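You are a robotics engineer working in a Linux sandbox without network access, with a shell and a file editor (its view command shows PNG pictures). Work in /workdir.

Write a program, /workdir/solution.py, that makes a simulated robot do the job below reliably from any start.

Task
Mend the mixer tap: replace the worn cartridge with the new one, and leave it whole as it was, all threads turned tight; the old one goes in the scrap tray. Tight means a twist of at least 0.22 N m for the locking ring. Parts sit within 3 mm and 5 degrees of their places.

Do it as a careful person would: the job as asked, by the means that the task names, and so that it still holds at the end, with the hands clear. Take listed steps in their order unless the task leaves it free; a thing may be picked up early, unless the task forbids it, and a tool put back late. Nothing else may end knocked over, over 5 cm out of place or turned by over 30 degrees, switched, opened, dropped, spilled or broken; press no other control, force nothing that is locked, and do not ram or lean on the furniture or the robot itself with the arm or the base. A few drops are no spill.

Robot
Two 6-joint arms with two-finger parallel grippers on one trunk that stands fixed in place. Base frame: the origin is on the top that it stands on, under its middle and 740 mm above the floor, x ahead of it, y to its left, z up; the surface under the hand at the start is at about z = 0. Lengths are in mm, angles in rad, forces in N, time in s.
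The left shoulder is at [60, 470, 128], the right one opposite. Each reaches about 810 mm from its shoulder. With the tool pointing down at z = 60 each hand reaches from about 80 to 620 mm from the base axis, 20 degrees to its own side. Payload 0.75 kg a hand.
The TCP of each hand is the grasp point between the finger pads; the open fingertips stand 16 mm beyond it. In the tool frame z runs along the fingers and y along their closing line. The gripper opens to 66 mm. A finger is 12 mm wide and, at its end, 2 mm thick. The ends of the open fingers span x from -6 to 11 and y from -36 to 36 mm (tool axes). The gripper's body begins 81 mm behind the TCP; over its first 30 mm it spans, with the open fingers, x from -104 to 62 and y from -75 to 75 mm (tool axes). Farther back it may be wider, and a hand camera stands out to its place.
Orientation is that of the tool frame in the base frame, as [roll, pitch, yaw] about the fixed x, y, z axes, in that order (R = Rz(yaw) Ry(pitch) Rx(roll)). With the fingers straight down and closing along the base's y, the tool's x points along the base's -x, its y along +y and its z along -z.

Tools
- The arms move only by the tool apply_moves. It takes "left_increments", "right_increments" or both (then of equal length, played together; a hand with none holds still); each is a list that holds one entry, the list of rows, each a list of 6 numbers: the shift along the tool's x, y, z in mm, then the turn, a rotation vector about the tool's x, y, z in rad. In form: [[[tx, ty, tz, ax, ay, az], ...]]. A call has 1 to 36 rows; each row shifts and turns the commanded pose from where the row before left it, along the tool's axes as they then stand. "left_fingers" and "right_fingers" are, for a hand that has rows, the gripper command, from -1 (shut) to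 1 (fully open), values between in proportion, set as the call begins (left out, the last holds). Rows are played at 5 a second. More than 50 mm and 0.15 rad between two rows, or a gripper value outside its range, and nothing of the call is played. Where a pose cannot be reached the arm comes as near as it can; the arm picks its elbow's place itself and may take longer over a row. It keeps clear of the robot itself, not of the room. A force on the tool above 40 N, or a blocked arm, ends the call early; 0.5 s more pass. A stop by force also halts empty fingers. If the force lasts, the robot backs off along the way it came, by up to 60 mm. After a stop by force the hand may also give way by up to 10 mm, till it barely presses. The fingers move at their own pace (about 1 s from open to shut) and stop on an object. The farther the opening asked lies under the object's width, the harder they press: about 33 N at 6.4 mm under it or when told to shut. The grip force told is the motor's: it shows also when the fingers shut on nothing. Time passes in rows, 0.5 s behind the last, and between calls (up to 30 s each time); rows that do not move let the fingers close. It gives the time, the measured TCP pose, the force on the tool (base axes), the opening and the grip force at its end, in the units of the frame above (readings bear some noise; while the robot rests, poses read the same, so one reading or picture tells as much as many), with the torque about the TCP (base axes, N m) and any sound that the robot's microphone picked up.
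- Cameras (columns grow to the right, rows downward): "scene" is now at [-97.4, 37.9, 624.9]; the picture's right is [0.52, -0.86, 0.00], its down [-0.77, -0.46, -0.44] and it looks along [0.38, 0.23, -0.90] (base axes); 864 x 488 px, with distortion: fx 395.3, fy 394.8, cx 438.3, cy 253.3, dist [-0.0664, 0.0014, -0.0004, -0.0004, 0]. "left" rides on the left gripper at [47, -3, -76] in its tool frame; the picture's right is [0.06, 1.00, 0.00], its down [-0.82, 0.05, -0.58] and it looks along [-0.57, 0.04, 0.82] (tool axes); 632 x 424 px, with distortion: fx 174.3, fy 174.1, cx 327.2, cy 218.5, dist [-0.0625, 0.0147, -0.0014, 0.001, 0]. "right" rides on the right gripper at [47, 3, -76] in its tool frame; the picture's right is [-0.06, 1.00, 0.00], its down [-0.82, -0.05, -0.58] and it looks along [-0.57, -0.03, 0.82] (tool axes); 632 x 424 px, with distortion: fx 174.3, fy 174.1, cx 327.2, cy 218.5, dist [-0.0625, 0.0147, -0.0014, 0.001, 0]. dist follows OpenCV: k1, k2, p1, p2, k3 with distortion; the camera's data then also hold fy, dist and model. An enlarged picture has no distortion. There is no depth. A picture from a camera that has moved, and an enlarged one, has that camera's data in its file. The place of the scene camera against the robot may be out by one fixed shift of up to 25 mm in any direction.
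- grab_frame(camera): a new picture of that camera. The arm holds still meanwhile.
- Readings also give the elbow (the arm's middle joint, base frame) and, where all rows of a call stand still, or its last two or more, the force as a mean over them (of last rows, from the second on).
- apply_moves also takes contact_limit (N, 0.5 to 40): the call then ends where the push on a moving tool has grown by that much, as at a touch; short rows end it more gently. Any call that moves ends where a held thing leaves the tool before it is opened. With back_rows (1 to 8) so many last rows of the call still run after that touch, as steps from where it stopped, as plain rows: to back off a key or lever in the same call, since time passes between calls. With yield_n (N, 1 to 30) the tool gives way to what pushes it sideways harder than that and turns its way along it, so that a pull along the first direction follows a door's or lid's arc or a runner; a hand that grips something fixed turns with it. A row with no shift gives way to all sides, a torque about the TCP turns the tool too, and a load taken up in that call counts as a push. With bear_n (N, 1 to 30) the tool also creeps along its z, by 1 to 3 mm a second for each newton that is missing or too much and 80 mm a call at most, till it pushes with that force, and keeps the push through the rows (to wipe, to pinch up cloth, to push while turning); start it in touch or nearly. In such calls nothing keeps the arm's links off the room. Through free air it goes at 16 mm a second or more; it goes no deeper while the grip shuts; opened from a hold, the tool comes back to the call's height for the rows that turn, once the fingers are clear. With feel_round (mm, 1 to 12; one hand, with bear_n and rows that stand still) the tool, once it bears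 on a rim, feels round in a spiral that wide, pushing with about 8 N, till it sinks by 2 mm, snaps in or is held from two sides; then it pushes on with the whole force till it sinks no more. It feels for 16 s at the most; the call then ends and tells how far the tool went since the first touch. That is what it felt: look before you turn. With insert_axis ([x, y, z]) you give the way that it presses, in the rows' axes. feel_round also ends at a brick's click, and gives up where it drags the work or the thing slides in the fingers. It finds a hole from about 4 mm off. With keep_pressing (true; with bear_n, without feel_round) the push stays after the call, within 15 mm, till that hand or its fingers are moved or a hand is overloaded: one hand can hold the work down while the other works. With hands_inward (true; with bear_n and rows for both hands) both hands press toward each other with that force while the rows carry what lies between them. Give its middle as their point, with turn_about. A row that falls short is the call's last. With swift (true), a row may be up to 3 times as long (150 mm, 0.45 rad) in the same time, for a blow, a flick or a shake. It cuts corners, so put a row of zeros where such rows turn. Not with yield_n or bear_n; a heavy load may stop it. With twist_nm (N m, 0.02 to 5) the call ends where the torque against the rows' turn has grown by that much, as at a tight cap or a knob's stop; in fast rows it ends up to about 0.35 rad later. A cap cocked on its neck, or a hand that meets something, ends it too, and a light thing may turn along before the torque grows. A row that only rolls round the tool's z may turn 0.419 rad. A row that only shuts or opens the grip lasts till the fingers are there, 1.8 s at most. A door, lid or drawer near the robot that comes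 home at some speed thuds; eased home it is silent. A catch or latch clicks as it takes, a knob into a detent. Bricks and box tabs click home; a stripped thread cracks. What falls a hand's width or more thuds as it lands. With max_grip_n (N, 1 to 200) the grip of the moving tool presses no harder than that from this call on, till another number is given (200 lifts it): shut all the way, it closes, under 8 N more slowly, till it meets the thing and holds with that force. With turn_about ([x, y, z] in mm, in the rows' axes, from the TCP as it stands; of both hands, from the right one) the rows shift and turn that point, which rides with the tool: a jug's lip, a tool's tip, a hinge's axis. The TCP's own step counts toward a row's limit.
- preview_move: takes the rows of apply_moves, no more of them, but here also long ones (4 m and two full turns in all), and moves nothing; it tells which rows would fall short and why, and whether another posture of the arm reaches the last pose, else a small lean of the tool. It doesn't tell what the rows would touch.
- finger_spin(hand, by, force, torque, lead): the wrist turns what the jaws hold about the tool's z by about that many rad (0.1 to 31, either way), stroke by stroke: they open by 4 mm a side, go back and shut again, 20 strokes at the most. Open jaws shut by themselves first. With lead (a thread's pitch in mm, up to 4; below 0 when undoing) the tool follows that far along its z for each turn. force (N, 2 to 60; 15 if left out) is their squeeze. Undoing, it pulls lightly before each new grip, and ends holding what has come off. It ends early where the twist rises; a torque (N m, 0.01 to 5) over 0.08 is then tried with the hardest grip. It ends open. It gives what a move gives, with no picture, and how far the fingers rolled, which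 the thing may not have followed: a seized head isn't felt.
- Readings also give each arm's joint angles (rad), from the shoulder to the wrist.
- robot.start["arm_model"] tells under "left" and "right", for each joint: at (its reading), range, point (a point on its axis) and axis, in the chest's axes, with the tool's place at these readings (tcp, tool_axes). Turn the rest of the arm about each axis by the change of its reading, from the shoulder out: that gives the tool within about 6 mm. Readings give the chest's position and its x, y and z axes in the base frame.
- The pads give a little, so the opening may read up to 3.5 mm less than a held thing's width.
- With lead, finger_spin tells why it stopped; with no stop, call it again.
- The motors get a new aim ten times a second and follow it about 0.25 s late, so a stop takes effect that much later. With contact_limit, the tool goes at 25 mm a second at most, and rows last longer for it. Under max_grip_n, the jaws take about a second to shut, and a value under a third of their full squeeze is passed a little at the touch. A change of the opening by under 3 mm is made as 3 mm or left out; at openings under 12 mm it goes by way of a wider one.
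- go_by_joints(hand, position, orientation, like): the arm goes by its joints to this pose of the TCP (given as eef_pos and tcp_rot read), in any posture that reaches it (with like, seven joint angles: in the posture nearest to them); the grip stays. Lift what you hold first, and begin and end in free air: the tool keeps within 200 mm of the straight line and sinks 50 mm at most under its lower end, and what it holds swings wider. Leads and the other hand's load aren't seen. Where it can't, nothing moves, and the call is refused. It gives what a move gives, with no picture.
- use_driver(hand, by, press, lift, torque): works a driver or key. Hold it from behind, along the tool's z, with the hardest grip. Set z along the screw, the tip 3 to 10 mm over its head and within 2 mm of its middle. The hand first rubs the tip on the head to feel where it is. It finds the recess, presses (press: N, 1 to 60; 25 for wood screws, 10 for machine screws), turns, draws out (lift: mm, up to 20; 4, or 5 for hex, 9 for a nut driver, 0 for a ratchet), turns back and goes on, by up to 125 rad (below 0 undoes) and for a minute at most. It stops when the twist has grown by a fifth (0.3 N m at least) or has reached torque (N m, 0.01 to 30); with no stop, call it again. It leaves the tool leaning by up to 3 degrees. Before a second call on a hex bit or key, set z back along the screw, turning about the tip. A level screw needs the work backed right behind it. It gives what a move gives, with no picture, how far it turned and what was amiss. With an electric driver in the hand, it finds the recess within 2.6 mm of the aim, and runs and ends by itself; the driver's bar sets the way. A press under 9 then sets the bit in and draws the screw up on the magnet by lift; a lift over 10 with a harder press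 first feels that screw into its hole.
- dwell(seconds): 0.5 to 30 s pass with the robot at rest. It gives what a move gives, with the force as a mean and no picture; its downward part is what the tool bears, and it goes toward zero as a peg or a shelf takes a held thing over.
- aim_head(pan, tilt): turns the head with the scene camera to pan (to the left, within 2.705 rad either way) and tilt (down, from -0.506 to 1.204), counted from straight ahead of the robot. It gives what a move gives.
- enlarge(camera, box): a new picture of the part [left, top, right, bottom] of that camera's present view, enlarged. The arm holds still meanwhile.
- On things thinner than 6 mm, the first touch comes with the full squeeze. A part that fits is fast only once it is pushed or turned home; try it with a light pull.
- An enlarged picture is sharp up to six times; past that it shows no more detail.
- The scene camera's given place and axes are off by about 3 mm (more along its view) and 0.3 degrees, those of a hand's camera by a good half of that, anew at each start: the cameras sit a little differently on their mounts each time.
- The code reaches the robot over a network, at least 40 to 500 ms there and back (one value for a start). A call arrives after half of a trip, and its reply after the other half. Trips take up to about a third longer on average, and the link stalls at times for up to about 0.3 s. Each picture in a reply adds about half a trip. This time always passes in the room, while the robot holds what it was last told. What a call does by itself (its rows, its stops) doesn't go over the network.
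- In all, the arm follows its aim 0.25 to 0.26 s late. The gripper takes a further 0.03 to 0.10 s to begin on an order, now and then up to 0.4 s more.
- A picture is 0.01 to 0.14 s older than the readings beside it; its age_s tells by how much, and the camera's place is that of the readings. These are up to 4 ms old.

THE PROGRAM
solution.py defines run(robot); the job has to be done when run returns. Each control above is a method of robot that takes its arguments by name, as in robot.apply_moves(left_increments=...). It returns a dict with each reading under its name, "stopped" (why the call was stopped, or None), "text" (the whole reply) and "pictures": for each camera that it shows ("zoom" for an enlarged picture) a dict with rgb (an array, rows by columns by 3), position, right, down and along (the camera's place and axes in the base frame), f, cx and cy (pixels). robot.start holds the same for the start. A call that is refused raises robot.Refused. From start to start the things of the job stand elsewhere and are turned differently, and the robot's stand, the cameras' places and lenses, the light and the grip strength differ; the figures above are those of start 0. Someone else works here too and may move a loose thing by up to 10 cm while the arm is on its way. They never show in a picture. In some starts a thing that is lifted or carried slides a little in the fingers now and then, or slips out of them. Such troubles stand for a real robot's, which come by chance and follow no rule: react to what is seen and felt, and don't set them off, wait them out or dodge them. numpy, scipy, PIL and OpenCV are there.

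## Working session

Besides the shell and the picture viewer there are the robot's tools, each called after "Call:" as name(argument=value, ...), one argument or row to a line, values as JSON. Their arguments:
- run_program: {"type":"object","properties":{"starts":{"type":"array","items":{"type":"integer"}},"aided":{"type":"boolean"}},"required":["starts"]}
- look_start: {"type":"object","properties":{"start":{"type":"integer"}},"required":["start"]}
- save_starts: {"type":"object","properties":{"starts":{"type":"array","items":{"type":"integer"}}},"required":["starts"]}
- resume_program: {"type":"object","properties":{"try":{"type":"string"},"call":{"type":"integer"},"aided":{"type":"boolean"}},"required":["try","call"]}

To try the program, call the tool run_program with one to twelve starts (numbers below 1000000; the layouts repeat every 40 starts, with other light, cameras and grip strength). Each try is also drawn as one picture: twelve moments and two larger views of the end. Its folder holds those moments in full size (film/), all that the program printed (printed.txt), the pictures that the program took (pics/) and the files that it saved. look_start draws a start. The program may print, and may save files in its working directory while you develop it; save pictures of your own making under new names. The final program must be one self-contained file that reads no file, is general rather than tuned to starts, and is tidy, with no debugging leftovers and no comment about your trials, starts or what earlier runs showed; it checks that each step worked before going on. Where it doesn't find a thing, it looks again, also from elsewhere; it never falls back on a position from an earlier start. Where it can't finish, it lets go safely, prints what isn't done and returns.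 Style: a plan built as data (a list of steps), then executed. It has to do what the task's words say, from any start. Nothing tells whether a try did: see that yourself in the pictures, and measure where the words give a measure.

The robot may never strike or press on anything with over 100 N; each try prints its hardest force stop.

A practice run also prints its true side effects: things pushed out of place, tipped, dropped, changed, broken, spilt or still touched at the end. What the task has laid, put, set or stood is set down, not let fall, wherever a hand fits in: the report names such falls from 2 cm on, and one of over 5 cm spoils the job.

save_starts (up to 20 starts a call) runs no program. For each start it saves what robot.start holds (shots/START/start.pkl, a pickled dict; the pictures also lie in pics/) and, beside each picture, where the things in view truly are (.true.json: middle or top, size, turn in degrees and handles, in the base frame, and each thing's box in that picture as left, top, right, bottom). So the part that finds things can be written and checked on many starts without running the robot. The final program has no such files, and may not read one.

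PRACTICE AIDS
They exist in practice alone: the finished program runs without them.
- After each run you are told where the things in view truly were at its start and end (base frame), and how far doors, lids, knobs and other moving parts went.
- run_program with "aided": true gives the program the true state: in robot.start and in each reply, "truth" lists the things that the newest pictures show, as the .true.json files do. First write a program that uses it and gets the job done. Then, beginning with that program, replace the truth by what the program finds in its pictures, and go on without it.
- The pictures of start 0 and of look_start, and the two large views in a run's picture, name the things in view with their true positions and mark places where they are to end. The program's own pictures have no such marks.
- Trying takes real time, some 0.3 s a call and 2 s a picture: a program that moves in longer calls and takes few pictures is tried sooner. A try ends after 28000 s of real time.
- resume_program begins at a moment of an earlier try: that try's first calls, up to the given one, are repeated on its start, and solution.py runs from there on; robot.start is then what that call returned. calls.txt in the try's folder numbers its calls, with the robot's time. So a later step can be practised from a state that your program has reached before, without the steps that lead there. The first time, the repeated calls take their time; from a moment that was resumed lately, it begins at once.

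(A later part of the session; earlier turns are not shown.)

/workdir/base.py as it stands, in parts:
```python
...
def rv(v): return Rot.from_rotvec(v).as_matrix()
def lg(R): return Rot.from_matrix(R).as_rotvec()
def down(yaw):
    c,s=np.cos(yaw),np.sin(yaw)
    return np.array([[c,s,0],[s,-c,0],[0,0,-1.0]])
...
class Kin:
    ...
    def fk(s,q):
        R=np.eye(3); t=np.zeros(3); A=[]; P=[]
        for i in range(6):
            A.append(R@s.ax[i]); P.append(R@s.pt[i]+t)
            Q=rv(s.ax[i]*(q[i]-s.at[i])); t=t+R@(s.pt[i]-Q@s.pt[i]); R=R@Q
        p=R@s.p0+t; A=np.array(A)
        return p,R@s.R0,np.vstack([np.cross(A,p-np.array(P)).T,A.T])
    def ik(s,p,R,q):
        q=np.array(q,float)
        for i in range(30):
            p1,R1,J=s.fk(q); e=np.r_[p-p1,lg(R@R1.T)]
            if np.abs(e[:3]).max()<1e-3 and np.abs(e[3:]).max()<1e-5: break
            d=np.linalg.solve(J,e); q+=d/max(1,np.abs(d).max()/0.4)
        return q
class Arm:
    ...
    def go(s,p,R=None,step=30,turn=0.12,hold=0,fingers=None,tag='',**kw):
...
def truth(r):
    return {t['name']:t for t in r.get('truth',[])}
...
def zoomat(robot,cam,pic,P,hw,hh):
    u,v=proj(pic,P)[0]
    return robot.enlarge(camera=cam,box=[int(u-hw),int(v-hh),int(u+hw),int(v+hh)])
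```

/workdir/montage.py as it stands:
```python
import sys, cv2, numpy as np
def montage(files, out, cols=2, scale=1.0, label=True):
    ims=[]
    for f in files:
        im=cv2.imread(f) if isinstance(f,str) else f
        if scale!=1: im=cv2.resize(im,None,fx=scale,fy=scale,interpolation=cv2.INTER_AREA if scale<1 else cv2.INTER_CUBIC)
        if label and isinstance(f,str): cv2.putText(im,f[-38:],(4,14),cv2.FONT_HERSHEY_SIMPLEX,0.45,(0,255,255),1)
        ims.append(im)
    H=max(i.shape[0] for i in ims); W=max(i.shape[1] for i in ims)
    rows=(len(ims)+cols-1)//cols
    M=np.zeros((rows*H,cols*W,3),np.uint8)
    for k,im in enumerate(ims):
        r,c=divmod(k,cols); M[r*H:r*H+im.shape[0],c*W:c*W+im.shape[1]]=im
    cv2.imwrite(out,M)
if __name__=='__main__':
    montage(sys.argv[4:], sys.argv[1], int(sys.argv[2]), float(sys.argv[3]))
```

```bash
cd /workdir; d=$(ls -d runs/* | tail -1); cat $d/printed.txt
```

```text
[ 0.2  -0.26  1.43 -0.    1.98  0.2 ] [ 0.2  -0.26  1.43 -0.    1.98  0.2 ]
         4.0 p [189.5  49.  326. ] err [-0.5 -1.  -4. ] dq [1071.7  719.4 -858.1   -9.6  140.9 -495.7] lag [-6.  -5.5 -6.3 10.9 -0.1 -8.4] F [ -4.7  16.2 -12.7] T [-0.17 -0.05  0.02] w 65.9 0.1 
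         6.0 p [219.2  17.1 225. ] err [-0.8 -2.9 -3. ] dq [ -40.     4.7  354.2    1.6 -361.2  -44. ] lag [ -7.4 -18.2  19.3   9.4 -10.6  -5.8] F [ 3.3 -9.3  7.2] T [0.29 0.02 0.04] w 65.9 0.0 
         7.3 p [219.3  17.2 224.6] err [-0.7 -2.8 -3.4] dq [ 0.   1.2 -0.5 -0.7  1.3 -0.1] lag [ -7.4 -19.3  19.8  10.1 -11.9  -5.7] F [ 3.  -8.3  6.5] T [0.26 0.06 0.05] w 65.9 0.0 
q [ 1.23  0.44  0.94 -0.    1.75 -0.34] [ 1.24  0.46  0.93 -0.01  1.77 -0.34] [ 1.24  0.46  0.92 -0.01  1.77 -0.34]
0.01     8.2 p [216.1  17.2 221.9] err [ 3.25 -2.88 -7.97] dq [ 3.3  0.   9.1  7.3 -1.4  5.8] lag [ -0.8 -26.4  15.7  12.8  -5.5  -1.5] F [  6.1 -14.6   7.8] T [0.29 0.   0.02] w 65.9 0.1 
0.02     9.2 p [209.8  17.4 217.3] err [  4.09  -2.88 -14.45] dq [ 9.2  0.2 15.4  7.7 -0.5  3.8] lag [  0.  -33.6   5.3  15.1  -0.    4.7] F [  7.5 -19.7   9.1] T [ 0.31 -0.01  0.  ] w 65.9 0.1 
0.03     10.1 p [203.3  16.2 217.5] err [  4.71  -4.39 -16.15] dq [ 9.2  2.1 -3.9 11.1  8.3 13.4] lag [  0.8 -42.7  14.2  14.   -3.3   1.3] F [  7.2 -19.7   5.7] T [-0.26 -0.19  0.04] w 65.9 0.0 
0.04     11.0 p [195.3  16.6 218.7] err [  3.8   -4.41 -16.84] dq [ 11.9 -10.6  13.4   9.6  -1.3  13.7] lag [ -1.1 -39.1   5.8  14.4   3.   -2.4] F [  7.4 -22.1   6.6] T [-0.15 -0.15 -0.03] w 65.9 0.0 
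still    12.8 p [194.9  16.9 218.7] err [  3.4   -4.11 -16.84] dq [ 0.9 -0.1  0.2 -0.6  1.8  0.8] lag [ -1.9 -39.    5.5  15.    1.2  -3.2] F [  6.6 -18.6   6.1] T [-0.14 -0.14 -0.04] w 65.9 0.1 
q [1.2711, 0.4549, 0.9594, 0.0247, 1.7725, -0.2992] [1.271, 0.454, 0.96, 0.024, 1.772, -0.298]
-0.01    13.9 p [225.2  21.7 220.2] err [-1.97  1.67 -5.94] dq [-45.5  -2.1  -2.3 -44.2 -24.3 -47.9] lag [ -6.5  -1.9 -17.1   9.2   0.5  -5.3] F [-5.5 12.6 -5.7] T [0.25 0.22 0.  ] w 65.9 0.1 
-0.02    14.8 p [232.6  21.9 219.7] err [-1.75  1.73 -4.58] dq [-12.1   6.6  -9.1  -6.2  -2.2 -15.2] lag [ -4.3  -1.6 -13.1   5.4  -2.3  -0.1] F [-7.9 19.1 -8.7] T [0.07 0.16 0.02] w 65.9 0.0 
-0.03    15.7 p [239.8  22.3 217.7] err [-1.74  1.88 -4.73] dq [ -8.8   4.2   0.1 -13.3  -9.4  -3.9] lag [ -5.5   1.2 -18.2   8.7   2.1  -6.1] F [-8.2 17.4 -7.9] T [0.25 0.21 0.06] w 65.9 0.0 
-0.04    16.6 p [247.1  21.9 216.9] err [-1.65  1.11 -3.7 ] dq [ -9.6   6.9  -8.4 -10.3  -6.1 -11.2] lag [ -5.9   1.3 -14.8   8.9   3.2  -5. ] F [-5.3 11.8 -3.8] T [0.21 0.19 0.03] w 65.9 0.1 
still    18.3 p [247.5  21.7 216.9] err [-1.25  0.91 -3.7 ] dq [-0.5 -0.5  0.9 -0.2 -2.6 -0.4] lag [ -5.4   1.8 -15.7   9.1   5.8  -4.5] F [-4.8  9.8 -3.2] T [0.22 0.15 0.06] w 65.9 0.0 
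q [1.1946, 0.4701, 0.9406, -0.0494, 1.7279, -0.3779] [1.196, 0.469, 0.941, -0.051, 1.728, -0.379]
0.01     19.4 p [216.3  17.1 212.9] err [  3.45  -2.98 -16.97] dq [46.5 -0.2 13.4 42.7 23.5 46.6] lag [ -1.9 -33.   -4.1  16.4   7.4  -1.2] F [  6.6 -14.5   3.3] T [-0.22 -0.15 -0.04] w 65.9 0.0 
0.02     20.4 p [209.1  16.4 213.2] err [  3.39  -3.88 -18.55] dq [10.9  0.2 -1.2  9.4  9.2 13.6] lag [ -2.8 -40.2   2.1  17.    3.1  -4.8] F [  6.1 -15.9   2.4] T [-0.24 -0.18 -0.04] w 65.9 0.0 
0.03     21.3 p [201.5  18.1 216.4] err [  2.91  -2.49 -17.25] dq [ 10.  -16.3  15.8   9.8   0.4   5.8] lag [ -2.8 -30.9  -8.7  17.1   7.8  -0.6] F [  7.3 -22.    7.6] T [ 0.25 -0.07  0.  ] w 65.9 0.0 
0.04     22.3 p [195.5  18.  216.5] err [  4.    -3.01 -19.04] dq [ 7.5 -2.   3.2 11.2  5.1 12.7] lag [ -0.4 -36.   -6.9  15.9   7.7  -3.4] F [  4.  -10.2   0.7] T [-0.23 -0.17  0.  ] w 65.9 0.0 
still    24.0 p [195.1  18.1 217. ] err [  3.6   -2.91 -18.54] dq [ 0.7 -0.6 -0.6  0.   1.3  0.8] lag [ -1.1 -35.3  -6.2  15.9   6.4  -4.1] F [ 3.7 -9.5  0.1] T [-0.2  -0.15  0.  ] w 65.9 0.0 
q [1.2703, 0.4512, 0.9711, 0.0239, 1.7672, -0.2983] [1.271, 0.452, 0.969, 0.023, 1.77, -0.298]
-0.01    25.2 p [224.6  22.4 222. ] err [-2.57  2.37 -4.14] dq [-46.6  -0.9 -16.2 -36.9 -14.4 -48.7] lag [ -4.5   0.6 -15.    2.8  -4.2  -5.4] F [-8.  18.5 -8.3] T [0.23 0.22 0.02] w 65.9 0.1 
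-0.02    26.1 p [231.7  22.  221.1] err [-2.65  1.83 -3.18] dq [ -6.   10.2 -13.4 -18.7   0.5 -10.5] lag [-8.5 -2.7 -6.7 11.5 -9.7 -4.9] F [-8.6 18.7 -8.4] T [0.26 0.2  0.01] w 65.9 0.1 
-0.03    27.0 p [238.3  21.8 219.7] err [-3.24  1.38 -2.73] dq [-11.    7.3  -7.1  -4.2  -4.2 -12.7] lag [ -7.5  -3.   -4.5   5.7 -10.5  -2.3] F [-6.7 14.3 -6.2] T [0.27 0.2  0.02] w 65.9 0.1 
-0.04    28.0 p [245.7  20.8 219.6] err [-3.05  0.01 -1.  ] dq [ -8.6  -1.3   2.8 -11.9 -21.1  -3. ] lag [ -8.9   5.3 -12.3   7.6   5.6  -9.3] F [-1.2 -1.2  3.1] T [0.25 0.2  0.04] w 65.9 0.1 
still    29.7 p [246.5  20.9 219.1] err [-2.25  0.11 -1.5 ] dq [-0.9  2.  -1.5 -1.7  1.  -1.3] lag [ -8.    3.3 -10.8   9.2   4.6  -8. ] F [-0.6 -0.8  4.3] T [0.22 0.19 0.04] w 65.9 0.1 
q [1.1972, 0.4685, 0.9357, -0.0495, 1.7291, -0.3744] [1.197, 0.468, 0.937, -0.049, 1.728, -0.374]
         31.8 p [202.3 146.4 220.1] err [ 2.3 -3.6 -7.9] dq [ -13.4 -482.6  680.1    1.  -179.5   -3.4] lag [ -2.9 -28.2   6.4   8.9   0.8  -5.5] F [  3.9 -12.5   5.6] T [0.26 0.18 0.03] w 65.9 0.1 
         33.2 p [202.4 146.7 219.9] err [ 2.4 -3.3 -8.1] dq [-0.6 -0.8  1.6 -0.  -0.8 -0.5] lag [ -2.3 -27.4   4.8   8.9   1.6  -5. ] F [  3.8 -12.4   4.7] T [0.26 0.15 0.03] w 65.9 0.2 
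q [ 1.18 -0.04  1.62 -0.04  1.55 -0.38] [ 1.18 -0.01  1.62 -0.05  1.55 -0.38] [ 1.18 -0.01  1.62 -0.05  1.55 -0.38]
0.01     34.1 p [198.6 145.9 220.9] err [ 4.66 -4.5  -7.95] dq [10.6 -2.9  0.1  0.5  2.4 11.5] lag [ -2.9 -31.5   9.7  18.4   4.2  -6.4] F [  5.6 -12.1   4.1] T [-0.22 -0.25  0.01] w 65.9 0.0 
0.02     35.3 p [190.8 147.5 222. ] err [ 2.91 -3.38 -7.7 ] dq [ 12.1 -11.3   9.4  12.3   7.1  11.8] lag [ -5.  -27.2   5.4  16.1   2.1  -8.2] F [ 4.  -8.   1.2] T [-0.21 -0.19 -0.02] w 65.9 0.2 
0.03     36.2 p [186.3 147.4 222.3] err [ 4.43 -4.06 -8.26] dq [ 5.2 -2.   1.2 12.3  5.5  5. ] lag [ -0.1 -32.1   9.2  13.8   1.6  -3.2] F [  6.3 -11.8   4.4] T [-0.25 -0.19 -0.03] w 65.9 0.1 
0.04     37.1 p [180.2 148.7 224.5] err [ 4.33 -3.43 -6.92] dq [  9.9 -10.4   4.7   9.4   7.1  11.7] lag [  0.  -28.7   9.5  14.4  -0.5  -5. ] F [  5.6 -12.2   4.4] T [-0.23 -0.15 -0.04] w 65.9 0.0 
still    38.8 p [179.5 149.3 224.3] err [ 3.63 -2.83 -7.12] dq [ 1.3 -2.7  3.7 -0.  -1.1 -0.7] lag [ -1.3 -26.1   5.8  14.5   0.6  -4.3] F [  5.6 -12.3   3.4] T [-0.2  -0.18 -0.01] w 65.9 0.1 
q [1.2223, -0.0442, 1.6364, -0.0141, 1.5697, -0.339] [1.222, -0.044, 1.635, -0.014, 1.569, -0.339]
-0.01    40.0 p [203.1 153.  226.1] err [-2.98  3.3  -1.06] dq [-44.4   4.   -9.8 -40.2 -15.1 -46.1] lag [-6.9  5.  -9.4  4.7 -9.4 -8.2] F [-5.1 11.4 -5.6] T [0.23 0.23 0.03] w 65.9 0.1 
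-0.02    40.9 p [209.7 153.5 224.6] err [-2.48  4.01 -1.73] dq [-12.8   6.   -1.6  -9.1  -6.8 -13.5] lag [ -4.1   6.  -12.8   3.7  -7.6  -4.7] F [-4.9 10.3 -4.8] T [0.21 0.23 0.05] w 65.9 0.1 
-0.03    41.8 p [215.9 152.9 222.8] err [-2.4   3.53 -2.7 ] dq [ -6.7  10.7  -5.8 -15.6  -4.4  -6.4] lag [ -7.4   2.3 -12.    9.3  -8.2  -8.4] F [-5.2 11.2 -5.9] T [0.22 0.2  0.05] w 65.9 0.0 
-0.04    42.8 p [223.3 152.5 222.2] err [-1.12  3.16 -2.49] dq [-14.4   6.2  -4.8  -7.5 -10.2 -13.7] lag [ -3.    3.1 -12.2   6.8  -3.   -4.7] F [-5.5 10.3 -7.3] T [0.01 0.15 0.  ] w 65.9 0.2 
still    44.5 p [224.5 152.3 222.3] err [ 0.08  2.96 -2.39] dq [ 0.7  1.7 -2.  -6.3 -0.5 -1.3] lag [ -3.7   1.4 -10.2  13.1  -2.5  -3.4] F [-4.5  8.5 -4.4] T [ 0.1  -0.05  0.05] w 65.9 0.1 
q [1.1446, -0.0156, 1.6124, -0.0927, 1.5328, -0.4199] [1.143, -0.016, 1.611, -0.093, 1.534, -0.421]
0.01     45.6 p [198.7 146.4 219.2] err [ 4.76 -4.   -9.65] dq [45.8 -2.2 10.7 49.3 14.3 47.8] lag [  0.5 -31.4   4.1  13.8   8.2  -1.2] F [  6.1 -13.5   4.4] T [-0.23 -0.22 -0.01] w 65.9 0.0 
0.02     46.5 p [192.2 147.8 220. ] err [ 4.31 -3.08 -9.7 ] dq [ 10.7 -12.8  12.1   9.    0.3  11.5] lag [ -0.1 -25.6  -3.1  14.8  12.9  -2.8] F [  7.1 -13.1   4.2] T [-0.22 -0.22 -0.04] w 65.9 0.0 
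0.03     47.5 p [185.9 149.1 221.2] err [ 4.03 -2.36 -9.36] dq [ 10.7 -11.6   9.3   8.6   2.6   9.5] lag [ -0.8 -21.   -7.3  16.1  15.3  -2.2] F [  4.9 -12.7   4.4] T [-0.23 -0.22  0.  ] w 65.9 0.0 
0.04     48.4 p [179.6 150.2 221.8] err [ 3.73 -1.93 -9.62] dq [11.  -3.   1.5  8.8 13.4 12.7] lag [ -1.8 -25.   -3.8  17.3   7.   -4.9] F [  4.2 -10.4   2.1] T [-0.27 -0.2  -0.06] w 65.9 0.1 
still    50.1 p [178.7 150.3 222.2] err [ 2.83 -1.83 -9.22] dq [ 2.4 -1.4  0.2  0.1  1.2  2.3] lag [ -4.2 -23.7  -4.   17.3   5.8  -7.3] F [ 3.6 -9.9  1.1] T [-0.26 -0.21 -0.05] w 65.9 0.0 
q [1.2251, -0.0466, 1.6462, -0.0169, 1.5645, -0.3361] [1.225, -0.047, 1.646, -0.017, 1.564, -0.335]
-0.01    51.2 p [202.5 153.2 223.1] err [-3.58  3.5  -4.06] dq [-45.9   5.1  -8.2 -37.4 -20.1 -49.1] lag [ -8.3   6.2 -20.8   4.7   0.8  -8.1] F [-6.1 10.3 -5.9] T [0.2  0.2  0.03] w 65.9 0.2 
-0.02    52.2 p [209.5 152.3 222.8] err [-2.68  2.81 -3.53] dq [-10.1  11.8 -12.2 -13.   -0.1  -9. ] lag [ -8.2   1.4 -13.7   7.7  -4.1  -9.1] F [-6.2 11.  -6.1] T [0.16 0.23 0.04] w 65.9 0.1 
-0.03    53.1 p [215.2 152.2 222.7] err [-3.1   2.83 -2.8 ] dq [-11.8   4.1  -4.2  -5.2  -6.3 -13.4] lag [ -6.4   4.4 -14.5   2.9  -2.7  -5.7] F [-6.4 11.  -6.5] T [0.08 0.17 0.07] w 65.9 0.0 
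-0.04    54.0 p [221.8 152.3 220.9] err [-2.62  2.96 -3.79] dq [ -9.4   9.8  -4.8 -13.7  -4.1  -9. ] lag [ -7.    1.6 -14.7   6.6  -3.6  -6.7] F [-5.  10.6 -6.1] T [0.24 0.22 0.09] w 65.9 0.0 
still    55.7 p [222.5 151.3 221. ] err [-1.92  1.96 -3.69] dq [ 0.4  3.4 -4.3 -1.8  0.1  0.4] lag [ -7.3  -1.8 -10.4   8.5  -3.7  -7. ] F [-5.1 10.  -5.4] T [0.17 0.15 0.03] w 65.9 0.1 
q [1.1483, -0.0124, 1.6126, -0.0881, 1.534, -0.4163] [1.148, -0.012, 1.613, -0.087, 1.534, -0.417]
         57.9 p [122.4 246.5 224.6] err [ 2.4 -3.5 -3.4] dq [ 229.9 -405.3  385.7   -4.5   34.7  227.7] lag [ -1.1 -21.    4.1   9.8   4.9  -1.2] F [  2.6 -10.    4.3] T [-0.32  0.06 -0.06] w 65.9 0.1 
         59.8 p [121.3 249.5 123. ] err [ 1.3 -0.5  3. ] dq [   2.7   47.   309.2   -7.3 -367.4   40.7] lag [-3.8  2.2  8.3 10.7 -9.8 -8.6] F [ 1.  -1.4  6.6] T [0.27 0.17 0.05] w 65.9 0.2 
q [ 1.38 -0.37  2.32 -0.09  1.19 -0.16] [ 1.38 -0.37  2.31 -0.1   1.2  -0.15] [ 1.38 -0.37  2.31 -0.1   1.2  -0.15]
0.01     60.7 p [118.4 250.7 120.7] err [ 2.85 -0.88  0.66] dq [ 6.  -0.1  7.9  6.7 -3.2  4. ] lag [ 0.2 -4.6  5.4 14.  -1.6 -2.6] F [ 1.7 -3.6  5.3] T [ 0.31 -0.04 -0.07] w 65.9 0.0 
0.02     61.6 p [113.5 251.4 119.4] err [ 2.38 -1.82 -0.68] dq [13.6  0.4  3.8  9.   2.7 18.2] lag [ -3.4 -12.1   6.5  15.    0.8 -10.8] F [ 2.5 -2.9  0.7] T [-0.29 -0.11 -0.11] w 65.9 0.1 
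0.03     62.6 p [109.6 253.7 117.7] err [ 2.87 -1.21 -2.43] dq [10.  -3.9  8.9  6.8  1.4  6.5] lag [ -3.4 -15.2   2.6  18.3   4.3  -7.3] F [ 3.3 -9.8  0.4] T [-0.2  -0.11 -0.08] w 65.9 0.0 
0.04     63.6 p [105.7 255.4 118.6] err [ 3.33 -1.26 -1.58] dq [ 3.7 -7.3  2.  15.1  8.6  4.9] lag [  2.9 -14.9   5.6  13.2   0.7  -2.2] F [ 2.8 -9.7  1.1] T [-0.3  -0.16 -0.07] w 65.9 0.0 
still    65.3 p [105.1 255.7 118.4] err [ 2.73 -0.96 -1.78] dq [1.8 0.4 0.4 0.9 1.5 2.4] lag [  1.1 -15.3   5.2  12.3  -0.7  -4.6] F [ 2.6 -9.8 -0.7] T [-0.25 -0.12 -0.08] w 65.9 0.0 
q [1.416, -0.3811, 2.3306, -0.0615, 1.2122, -0.1119] [1.415, -0.382, 2.33, -0.061, 1.213, -0.11]
-0.01    66.2 p [121.5 254.4 117.7] err [-2.98  5.92 -2.26] dq [-32.8  12.8  -5.4 -47.3 -13.8 -32.3] lag [-16.1   6.8 -14.4   9.6 -11.9 -22.3] F [-3.5  9.9 -3.3] T [0.24 0.13 0.09] w 65.9 0.1 
-0.02    67.1 p [127.3 252.  117.8] err [-1.7   4.99 -2.13] dq [-12.9   6.1  -4.5 -13.2 -11.6 -14.1] lag [-13.2   7.7 -14.9  12.8  -5.3 -18.2] F [-2.5  9.3 -2.7] T [0.26 0.12 0.08] w 65.9 0.0 
-0.03    68.0 p [132.5 249.7 117.7] err [-1.04  4.1  -2.2 ] dq [-14.9  11.9  -9.   -6.8  -4.7 -12. ] lag [ -8.3   2.8 -10.9   9.6  -5.6 -16.2] F [-3.3  9.3 -2.9] T [0.27 0.13 0.07] w 65.9 0.0 
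-0.04    68.9 p [136.4 248.8 117.6] err [-1.7   4.55 -2.28] dq [ -9.6   5.5  -3.6  -7.8  -4.2 -13.4] lag [ -8.7   4.3 -12.3   7.4  -6.5 -12.8] F [-3.8  9.5 -3.5] T [0.26 0.17 0.11] w 65.9 0.0 
still    70.6 p [137.7 248.2 118.1] err [-0.4   3.95 -1.78] dq [-4.9  2.4 -3.8  0.1  0.8 -5. ] lag [-3.8  1.9 -8.6  7.3 -7.3 -7.8] F [-2.3  9.1 -2.1] T [0.21 0.14 0.13] w 65.9 0.1 
q [1.3409, -0.3424, 2.3044, -0.1366, 1.1787, -0.1888] [1.342, -0.344, 2.306, -0.136, 1.178, -0.188]
0.01     71.6 p [118.6 248.6 119. ] err [ 3.05 -2.98 -1.04] dq [50.6 -8.7  1.4 38.8 23.6 53.6] lag [ -4.4 -24.3  15.1  18.5  -5.8 -11.4] F [  2.7 -10.3   0.4] T [-0.27 -0.12 -0.1 ] w 65.9 0.0 
0.02     72.5 p [113.9 251.8 118. ] err [ 2.78 -1.42 -2.08] dq [  9.8 -13.1  13.8  10.   -0.5   8.3] lag [ -4.2 -18.2   6.3  18.5  -0.3  -9.8] F [ 2.7 -9.9  2.6] T [ 0.18 -0.03 -0.01] w 65.9 0.0 
0.03     73.4 p [108.6 253.3 117.1] err [ 1.87 -1.61 -3.03] dq [14.1 -6.8  8.2 10.  -0.  14.6] lag [ -8.3 -18.5   3.   18.5   4.7 -14.3] F [ 3.7 -9.8  1.4] T [ 0.12 -0.09 -0.08] w 65.9 0.1 
0.04     74.5 p [104.1 254.9 117.2] err [ 1.73 -1.76 -2.98] dq [12.  -5.2  3.5  8.6  6.7 13.6] lag [-10.3 -20.2   4.5  19.9   3.  -17.9] F [ 3.5 -9.8  1.3] T [-0.22 -0.11 -0.06] w 65.9 0.1 
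still    76.2 p [103.6 256.4 116.5] err [ 1.23 -0.26 -3.68] dq [-2.2 -3.6  5.2  4.1 -0.4 -3.6] lag [ -8.1 -16.7  -0.7  15.8   3.4 -14.3] F [ 0.4 -9.8  2.4] T [ 0.24 -0.08  0.01] w 65.9 0.0 
q [1.4252, -0.3798, 2.3366, -0.065, 1.2081, -0.1022] [1.426, -0.379, 2.335, -0.065, 1.208, -0.103]
-0.01    77.3 p [123.  252.2 116.7] err [-1.48  3.72 -3.26] dq [-48.5  17.4 -12.8 -42.1 -20.8 -50.1] lag [ -9.6   0.9 -13.    7.9  -0.8 -14.2] F [-2.7  9.  -2.9] T [0.2  0.14 0.02] w 65.9 0.1 
-0.02    78.3 p [127.7 251.  116.8] err [-1.3   3.99 -3.13] dq [-10.5   6.2  -4.7 -11.1  -4.1 -15.1] lag [ -9.1   1.6 -13.2   9.   -1.7  -9.1] F [-3.4  8.6 -3.5] T [0.25 0.15 0.07] w 65.9 0.1 
-0.03    79.2 p [131.7 249.4 116.8] err [-1.84  3.8  -3.1 ] dq [-8.8  7.7 -5.7 -8.7 -4.1 -3.3] lag [-10.3   1.  -12.5   7.6  -2.6 -15.8] F [-3.8  9.7 -2.7] T [0.26 0.15 0.08] w 65.9 0.2 
-0.04    80.1 p [136.7 247.6 117.6] err [-1.4   3.35 -2.28] dq [-12.3   8.6  -9.3  -9.   -1.2 -17.1] lag [-8.  -0.6 -8.1  6.6 -6.5 -8.8] F [-3.4 10.2 -2.9] T [0.22 0.14 0.11] w 65.9 0.1 
still    81.8 p [137.  247.  118.1] err [-1.1   2.75 -1.78] dq [-1.1  0.2 -2.   0.5 -0.3 -1.2] lag [-6.9 -0.8 -6.1  6.1 -6.2 -7.5] F [-3.7  8.4 -2.4] T [0.18 0.14 0.1 ] w 65.9 0.0 
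q [1.344, -0.3397, 2.302, -0.1353, 1.1776, -0.189] [1.344, -0.34, 2.302, -0.134, 1.178, -0.19]
```

```bash
cd /workdir; cat >> base.py <<'EOF'
def settle(a,p,R,tol=0.5,tolz=1.5,tries=8,tag='settle'):
    p=np.array(p,float)
    if not hasattr(a,'band'): a.band=np.array([3,14,9,4,5,3])*1e-3; a.mid=np.array([0,-12,-3,0,0,0])*1e-3
    for it in range(tries):
        e=p-a.p; w=lg(R@a.R.T)
        if np.hypot(*e[:2])<tol and abs(e[2])<tolz and np.linalg.norm(w)<0.012: break
        qt=a.k.ik(p,R,a.q); d=qt-a.q; qc=a.k.ik(a.cp,a.cR,a.q); lag=qc-a.q
        if abs(e[2])<tolz and np.linalg.norm(w)<0.009 and np.hypot(*e[:2])<1.6:
            J=a.k.fk(a.q)[2]; d=np.zeros(6); d[3:]=np.linalg.solve(J[[0,1,5]][:,3:],np.r_[e[:2],w[2]])
        act=np.abs(d)>np.array([.8,1.2,1.2,1,1,3])*1e-3
        sg=np.sign(d); want=a.mid+sg*a.band; want=np.where(sg*(lag-want)>0,lag,want)
        qc=np.where(act,a.q+d+want,qc); q0=a.q.copy()
        P,Q,_=a.k.fk(qc); a.go(P,Q,step=20,tag=None)
        mv=a.q-q0; lag=qc-a.q
        a.mid=np.where(act&(mv*sg>1.5e-3),a.mid+0.7*(lag-sg*a.band-a.mid),a.mid)
        if tag: print('   ',it,'err',a.p-p,np.degrees(lg(a.R@R.T)),'d',np.round(d*1e3,1),'mv',np.round(mv*1e3,1),'lag',np.round(lag*1e3,1))
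    if tag: print(tag,it,'err',a.p-p,np.degrees(lg(a.R@R.T)),'F',a.F,'T',a.T)
def said(r):
    print('   >>',' | '.join(l for l in r['text'].split('\n') if not l.startswith(('right_','chest','head','left_joint','left_elbow','left joints'))))
def tr(robot,r=None):
    r=r or robot.grab_frame(camera='left')
    for t in r.get('truth',[]):
        if t['name'] not in('leaflet','tray','scrap tray','shelf stud box'): print('      T',t['name'],t['centre'],t['size'],t['yaw'],t['tilt'],t['foot_top_z'])
EOF
cat > exp.py <<'EOF'
dR=rv(np.radians([-1.5,-2.63,3.53])); dp=np.array([-2.4,-4.4,4.8])
def run(robot):
    T=truth(robot.start); c=np.array(T['locking ring']['centre'])
    a=Arm(robot,'left')
    R=dR.T@down(np.pi/2)
    def at(z,dx=0,dy=0): return np.array([c[0]+dx,c[1]+dy,z])-dp
    a.go(at(260),R); a.go(at(225),R); settle(a,at(220),R)
    robot.enlarge(camera='left',box=[200,20,450,190])
    a.go(a.cp+[0,0,-35],step=10); settle(a,at(178),R)
    tr(robot); robot.enlarge(camera='left',box=[220,90,430,230])
    said(a.go(a.cp,hold=6,fingers=-1))
    tr(robot); robot.enlarge(camera='left',box=[220,90,430,230])
    for k in range(12):
        r=a.go(a.cp+[0,0,5],step=2.5); said(r); tr(robot,r)
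    tr(robot); robot.enlarge(camera='left',box=[220,90,430,230])
    p=robot.grab_frame(camera='scene')['pictures']['scene']; zoomat(robot,'scene',p,[c[0],c[1],170],80,45)
EOF
cat base.py exp.py > solution.py
```

```text
(no output)
```

Call:
run_program(
  starts=[1],
  aided=true,
)

```text
start 1: the program ran to its end; ended at 36 s after 35 calls; force stops 0; side effects: mx lever is still touched; picture: runs/007_start1/film.png
truly, at the start (base frame, mm): new cartridge middle [260.0, -45.0, 34.0], turned 21.0 degrees; locking ring middle [130.0, 130.0, 141.0], turned 90.0 degrees; tap lever middle [130.0, 92.0, 177.0], turned 90.0 degrees; tray top [115.0, -262.0, 4.0], turned 89.0 degrees; shelf stud box middle [340.0, -520.0, 14.0], turned 8.0 degrees; scrap tray middle [115.0, -262.0, 13.0], turned 89.0 degrees
truly, at the end (base frame, mm): new cartridge middle [260.0, -45.0, 34.0], turned 21.0 degrees; locking ring middle [130.0, 130.0, 141.0], turned 90.0 degrees; tap lever middle [133.0, 92.0, 223.0], turned 91.0 degrees; worn cartridge middle [130.0, 130.0, 146.0], turned 90.0 degrees; tray top [115.0, -262.0, 4.0], turned 89.0 degrees; shelf stud box middle [340.0, -520.0, 14.0], turned 8.0 degrees; leaflet middle [-181.0, 175.0, 133.0], turned 97.0 degrees; scrap tray middle [115.0, -262.0, 13.0], turned 89.0 degrees
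left_gripper_force: 29.9
      T new cartridge [260.0, -45.0, 34.0] [35.0, 41.0, 68.0] 21.0 0 [0.0, 68.0]
      T locking ring [130.0, 130.0, 141.0] [52.0, 52.0, 24.0] 90.0 0 [129.0, 153.0]
      T tap lever [132.0, 93.0, 207.0] [121.0, 45.0, 45.0] 90.0 1 [183.0, 231.0]
         32.3 p [132.6 136.4 207.4] err [-0.54 -0.17 -9.23] dq [  0.5  -0.4 -15.5  -0.5  17.8   1.2] lag [ -4.5 -17.6 -10.9   4.9   4.8  -2.6] F [-1.9  1.1 -8.7] T [-0.32  0.02  0.  ] w 43.0 29.7 
   >> clock: 32.3 | left_eef_pos: [132.6, 136.4, 207.4] | left_tcp_rot: [-3.084, -0.072, 1.511] | left_force: [-1.9, 1.1, -8.7] | left_torque: [-0.32, 0.02, 0.0] | left_gripper_width: 43.0 | left_gripper_force: 29.7
      T new cartridge [260.0, -45.0, 34.0] [35.0, 41.0, 68.0] 21.0 0 [0.0, 68.0]
      T locking ring [130.0, 130.0, 141.0] [52.0, 52.0, 24.0] 90.0 0 [129.0, 153.0]
      T tap lever [132.0, 93.0, 212.0] [121.0, 45.0, 45.0] 90.0 1 [188.0, 236.0]
         33.5 p [132.5 136.4 212. ] err [-0.64 -0.17 -9.63] dq [  0.3  -1.1 -14.1   0.   15.1   0.8] lag [ -4.8 -17.1 -12.8   4.9   6.2  -2.8] F [-0.9  2.2 -9.2] T [-0.31 -0.01 -0.02] w 43.0 29.9 
   >> clock: 33.5 | left_eef_pos: [132.5, 136.4, 212.0] | left_tcp_rot: [-3.084, -0.072, 1.511] | left_force: [-0.9, 2.2, -9.2] | left_torque: [-0.31, -0.01, -0.02] | left_gripper_width: 43.0 | left_gripper_force: 29.9
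      T new cartridge [260.0, -45.0, 34.0] [35.0, 41.0, 68.0] 21.0 0 [0.0, 68.0]
      T locking ring [130.0, 130.0, 141.0] [52.0, 52.0, 24.0] 90.0 0 [129.0, 153.0]
      T tap lever [132.0, 93.0, 216.0] [121.0, 45.0, 45.0] 90.0 1 [192.0, 240.0]
         34.6 p [132.8 135.8 218.2] err [-0.34 -0.77 -8.43] dq [ -0.   -1.7 -18.9  -0.7  16.2   0.4] lag [ -4.8 -15.8 -10.2   5.7   6.6  -2.5] F [-1.2  2.7 -9.7] T [-0.33 -0.02 -0.02] w 43.0 30.3 
   >> clock: 34.6 | left_eef_pos: [132.8, 135.8, 218.2] | left_tcp_rot: [-3.086, -0.068, 1.511] | left_force: [-1.2, 2.7, -9.7] | left_torque: [-0.33, -0.02, -0.02] | left_gripper_width: 43.0 | left_gripper_force: 30.3
      T new cartridge [260.0, -45.0, 34.0] [35.0, 41.0, 68.0] 21.0 0 [0.0, 68.0]
      T locking ring [130.0, 130.0, 141.0] [52.0, 52.0, 24.0] 90.0 0 [129.0, 153.0]
      T tap lever [133.0, 92.0, 223.0] [121.0, 45.0, 45.0] 90.0 1 [199.0, 246.0]
      T new cartridge [260.0, -45.0, 34.0] [35.0, 41.0, 68.0] 21.0 0 [0.0, 68.0]
      T locking ring [130.0, 130.0, 141.0] [52.0, 52.0, 24.0] 90.0 0 [129.0, 153.0]
      T tap lever [133.0, 92.0, 223.0] [121.0, 45.0, 45.0] 91.0 1 [199.0, 247.0]
```

```bash
cd /workdir; d=$(ls -d runs/* | tail -1); grep -v '>>' $d/printed.txt | grep -v 'new cart'; grep '>>' $d/printed.txt | head -3;  python3 montage.py v/a.png 3 1 $(ls $d/pics/*.png | tail -n +4)
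```

```text
         3.5 p [133.7 131.7 251.5] err [ 1.3 -2.7 -3.7] dq [  299.   -207.8   617.2    33.2  -369.7 -1314.6] lag [ -0.9 -18.2   8.8   4.8  -4.5 -14.1] F [  3.7 -13.2   6.7] T [0.3  0.   0.05] w 66.0 0.1 
         4.6 p [133.5 132.4 216.1] err [ 1.1 -2.  -4.1] dq [   0.2   -4.1  123.    -0.5 -118.7   -8.6] lag [ -1.1 -17.    6.1   5.   -3.   -9.8] F [  3.7 -14.3   5.9] T [ 0.3   0.   -0.01] w 66.0 0.0 
    0 err [ 0.1 -0.1  2.1] [-0.46 -0.32  0.19] d [ -1.1 -16.3  21.9   5.  -19.6 -10.4] mv [  0.6 -22.4  21.7   1.6 -22.7  -5.3] lag [ -4.8 -20.    6.3   8.4  -1.9 -14.9]
    1 err [-1.3  1.3  1.5] [-0.15  0.12 -0.43] d [-1.8  6.   0.2  3.4  3.1 -5.1] mv [ -0.4  -0.5   2.9   5.8   5.2 -11.3] lag [-6.2 12.8  3.4  6.   5.1 -8.8]
    2 err [ 0.8  0.  -0.2] [ 0.05 -0.3  -0.27] d [-1.4  6.5 -2.6 -2.4 -2.1  6.2] mv [-0.6  7.1 -2.8 -7.8 -2.7  2.6] lag [ -7.   12.2 -11.7   3.7  -3.7   0.1]
    3 err [ 0.2 -1.4  0.1] [-0.21  0.07 -0.15] d [0.  0.  0.  3.9 0.9 4.6] mv [-1.5  2.  -3.2  7.2 -1.8  0.2] lag [-5.5 10.3 -8.5  6.8 -1.9  4.5]
    4 err [-0.4  0.6  0.1] [0.37 0.2  0.14] d [ 0.   0.   0.  -0.7  7.1  2.9] mv [ 0.3 -0.1  0.4  0.1  9.9  5.7] lag [-5.8 10.4 -8.9  6.6  3.2 -1.3]
    5 err [ 1.4 -0.6  0.1] [ 0.11 -0.3   0.47] d [ 0.   0.   0.  -1.3 -3.4 -2.6] mv [-0.1  0.9 -1.4 -7.2 -6.1  5.8] lag [-5.7  9.5 -7.5  5.8 -3.2 -7.1]
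    6 err [-0.5 -0.4 -0.9] [0.03 0.22 0.09] d [ 0.5 -3.2  4.2  5.2 -1.4 -8.1] mv [ 0.1 -1.3  5.1  8.9 -2.9 -7.3] lag [ -5.7 -19.5   5.4   8.3  -2.5  -7.8]
    7 err [ 0.7  1.4 -1. ] [ 0.47 -0.09  0.08] d [ 0.   0.   0.  -2.9  1.4 -1.3] mv [-0.5 -0.8  1.2 -7.1  5.7 -0. ] lag [ -5.3 -18.8   4.2   5.6   2.7  -7.8]
settle 7 err [ 0.7  1.4 -1. ] [ 0.47 -0.09  0.08] F [ 2.9 -8.7  0.5] T [-0.33 -0.03 -0.02]
         14.5 p [132.8 138.3 184.3] err [-0.23 -0.62 -0.12] dq [  -2.7  -16.8  126.     1.4 -121.   -10.9] lag [ -4.6  -6.1   6.7   6.   -7.  -11.2] F [  2.4 -10.1   6. ] T [0.3  0.11 0.  ] w 66.0 0.1 
    0 err [-1.4 -0.7  1.5] [-0.38  0.13 -0.43] d [  1.6  16.8  17.8   4.  -36.6  -4.7] mv [  3.9  13.4  16.6   7.7 -37.8 -10.7] lag [ 0.7 13.8  7.9  8.7 -5.9 -5.2]
    1 err [ 0.1  0.4 -0.6] [-0.04 -0.    0.2 ] d [-2.3  3.3  1.2 -3.7  1.2  6. ] mv [-3.   2.   4.8 -3.4 -2.   8.5] lag [-3.9 15.1  3.1  1.5  7.2 -2.5]
settle 2 err [ 0.1  0.4 -0.6] [-0.04 -0.    0.2 ] F [-0.6 -2.4  3.8] T [-0.32  0.03 -0.05]
      T locking ring [130.0, 130.0, 141.0] [52.0, 52.0, 24.0] 90.0 0 [129.0, 153.0]
      T tap lever [130.0, 92.0, 177.0] [121.0, 45.0, 45.0] 90.0 0 [155.0, 200.0]
         19.8 p [130.7 135.4 171.6] err [-2.44 -1.17  4.97] dq [  3.2  19.7  20.1   8.4 -32.1  -2.1] lag [-6.3 10.8  4.4 -2.6 -0.5 -2.5] F [-2.5 -0.7  4. ] T [-0.08  0.08  0.05] w 43.0 30.1 
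      T locking ring [130.0, 130.0, 141.0] [52.0, 52.0, 24.0] 90.0 0 [129.0, 153.0]
      T tap lever [130.0, 92.0, 177.0] [121.0, 45.0, 45.0] 90.0 0 [155.0, 200.0]
         21.8 p [130.7 135.3 171.6] err [-2.44 -1.27 -0.03] dq [-0.4  3.2 -3.6  0.7  4.9 -0.2] lag [-5.9  4.4 -5.  -3.4 11.  -1.6] F [-5.5  8.5 -9.4] T [-0.63 -0.22  0.06] w 43.0 30.0 
      T locking ring [130.0, 130.0, 141.0] [52.0, 52.0, 24.0] 90.0 0 [129.0, 153.0]
      T tap lever [130.0, 92.0, 177.0] [121.0, 45.0, 45.0] 90.0 0 [154.0, 200.0]
         22.9 p [130.7 135.3 171.6] err [-2.44 -1.27 -5.03] dq [-0.3  3.5 -3.9  0.4  5.8 -0. ] lag [ -5.6  -2.1 -14.5  -3.9  21.5  -1. ] F [ -3.1   5.5 -15.7] T [-0.73 -0.09  0.04] w 43.0 29.5 
      T locking ring [130.0, 130.0, 141.0] [52.0, 52.0, 24.0] 90.0 0 [129.0, 153.0]
      T tap lever [130.0, 92.0, 177.0] [121.0, 45.0, 45.0] 90.0 0 [154.0, 200.0]
         24.0 p [131.5 136.6 176.6] err [-1.64  0.03 -5.03] dq [ -0.7   2.2 -19.2  -4.4  30.4  -0.7] lag [-4.9 -7.1 -8.9  0.5  7.5  0.3] F [-2.7  3.7 -8.6] T [-0.31  0.    0.01] w 43.0 30.4 
      T locking ring [130.0, 130.0, 141.0] [52.0, 52.0, 24.0] 90.0 0 [129.0, 153.0]
      T tap lever [131.0, 93.0, 181.0] [121.0, 45.0, 45.0] 90.0 0 [158.0, 204.0]
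         25.2 p [131.4 136.3 181. ] err [-1.74 -0.27 -5.63] dq [  1.    0.3 -15.1  -0.9  17.6   1.8] lag [-5.9 -9.8 -7.7  1.3  6.2 -0.8] F [-2.5  4.5 -8.5] T [-0.31 -0.07 -0.03] w 43.0 30.0 
      T locking ring [130.0, 130.0, 141.0] [52.0, 52.0, 24.0] 90.0 0 [129.0, 153.0]
      T tap lever [131.0, 93.0, 186.0] [121.0, 45.0, 45.0] 90.0 1 [163.0, 209.0]
         26.3 p [131.1 136.3 185.3] err [-2.04 -0.27 -6.33] dq [  0.1  -0.7 -13.5   1.2  16.7  -0.3] lag [ -6.  -11.3  -8.4   0.    5.9   0.2] F [-2.5  4.  -9.5] T [-0.29 -0.09 -0.02] w 43.0 30.2 
      T locking ring [130.0, 130.0, 141.0] [52.0, 52.0, 24.0] 90.0 0 [129.0, 153.0]
      T tap lever [131.0, 93.0, 190.0] [121.0, 45.0, 45.0] 90.0 1 [167.0, 213.0]
         27.6 p [132.1 137.2 189.7] err [-1.04  0.63 -6.93] dq [ -1.1  -0.1 -14.4  -4.   20.6   1. ] lag [ -4.9 -13.1  -8.5   4.    1.6  -0.2] F [-1.3  2.5 -8. ] T [-0.19  0.02  0.07] w 43.0 30.1 
      T locking ring [130.0, 130.0, 141.0] [52.0, 52.0, 24.0] 90.0 0 [129.0, 153.0]
      T tap lever [132.0, 93.0, 194.0] [121.0, 45.0, 45.0] 90.0 1 [170.0, 218.0]
         28.8 p [132.1 137.4 192.1] err [-1.04  0.83 -9.53] dq [ 0.1 -0.5 -7.4 -0.3  9.7  3.4] lag [ -4.9 -14.3 -15.8   4.3   8.4  -3. ] F [-0.3  2.9 -8.6] T [-0.28 -0.02 -0.03] w 43.0 30.1 
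      T locking ring [130.0, 130.0, 141.0] [52.0, 52.0, 24.0] 90.0 0 [129.0, 153.0]
      T tap lever [132.0, 94.0, 197.0] [121.0, 45.0, 45.0] 90.0 1 [173.0, 221.0]
         30.0 p [132.4 136.8 198.1] err [-0.74  0.23 -8.53] dq [ -0.4  -0.1 -20.   -0.1  20.1   0.3] lag [ -4.5 -15.6 -10.9   4.4   4.7  -2.7] F [-0.5  3.1 -9.6] T [-0.3  -0.06  0.01] w 43.0 29.6 
      T locking ring [130.0, 130.0, 141.0] [52.0, 52.0, 24.0] 90.0 0 [129.0, 153.0]
      T tap lever [132.0, 93.0, 202.0] [121.0, 45.0, 45.0] 90.0 1 [179.0, 226.0]
         31.1 p [132.7 136.3 202.6] err [-0.44 -0.27 -9.03] dq [ -0.5   0.4 -15.5  -0.   15.2   0. ] lag [ -4.  -17.2 -10.7   4.4   6.1  -2.1] F [-1.   1.9 -9.7] T [-0.33  0.03 -0.03] w 43.0 29.9 
      T locking ring [130.0, 130.0, 141.0] [52.0, 52.0, 24.0] 90.0 0 [129.0, 153.0]
      T tap lever [132.0, 93.0, 207.0] [121.0, 45.0, 45.0] 90.0 1 [183.0, 231.0]
         32.3 p [132.6 136.4 207.4] err [-0.54 -0.17 -9.23] dq [  0.5  -0.4 -15.5  -0.5  17.8   1.2] lag [ -4.5 -17.6 -10.9   4.9   4.8  -2.6] F [-1.9  1.1 -8.7] T [-0.32  0.02  0.  ] w 43.0 29.7 
      T locking ring [130.0, 130.0, 141.0] [52.0, 52.0, 24.0] 90.0 0 [129.0, 153.0]
      T tap lever [132.0, 93.0, 212.0] [121.0, 45.0, 45.0] 90.0 1 [188.0, 236.0]
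         33.5 p [132.5 136.4 212. ] err [-0.64 -0.17 -9.63] dq [  0.3  -1.1 -14.1   0.   15.1   0.8] lag [ -4.8 -17.1 -12.8   4.9   6.2  -2.8] F [-0.9  2.2 -9.2] T [-0.31 -0.01 -0.02] w 43.0 29.9 
      T locking ring [130.0, 130.0, 141.0] [52.0, 52.0, 24.0] 90.0 0 [129.0, 153.0]
      T tap lever [132.0, 93.0, 216.0] [121.0, 45.0, 45.0] 90.0 1 [192.0, 240.0]
         34.6 p [132.8 135.8 218.2] err [-0.34 -0.77 -8.43] dq [ -0.   -1.7 -18.9  -0.7  16.2   0.4] lag [ -4.8 -15.8 -10.2   5.7   6.6  -2.5] F [-1.2  2.7 -9.7] T [-0.33 -0.02 -0.02] w 43.0 30.3 
      T locking ring [130.0, 130.0, 141.0] [52.0, 52.0, 24.0] 90.0 0 [129.0, 153.0]
      T tap lever [133.0, 92.0, 223.0] [121.0, 45.0, 45.0] 90.0 1 [199.0, 246.0]
      T locking ring [130.0, 130.0, 141.0] [52.0, 52.0, 24.0] 90.0 0 [129.0, 153.0]
      T tap lever [133.0, 92.0, 223.0] [121.0, 45.0, 45.0] 91.0 1 [199.0, 247.0]
   >> clock: 19.8 | left_eef_pos: [130.7, 135.4, 171.6] | left_tcp_rot: [-3.088, -0.033, 1.51] | left_force: [-2.5, -0.7, 4.0] | left_mean force: [-2.01, 0.22, 4.29] | left_torque: [-0.08, 0.08, 0.05] | left_gripper_width: 43.0 | left_gripper_force: 30.1
   >> clock: 21.8 | left_eef_pos: [130.7, 135.3, 171.6] | left_tcp_rot: [-3.086, -0.037, 1.51] | left_force: [-5.5, 8.5, -9.4] | left_torque: [-0.63, -0.22, 0.06] | left_gripper_width: 43.0 | left_gripper_force: 30.0
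   >> clock: 22.9 | left_eef_pos: [130.7, 135.3, 171.6] | left_tcp_rot: [-3.084, -0.042, 1.51] | left_force: [-3.1, 5.5, -15.7] | left_torque: [-0.73, -0.09, 0.04] | left_gripper_width: 43.0 | left_gripper_force: 29.5
```

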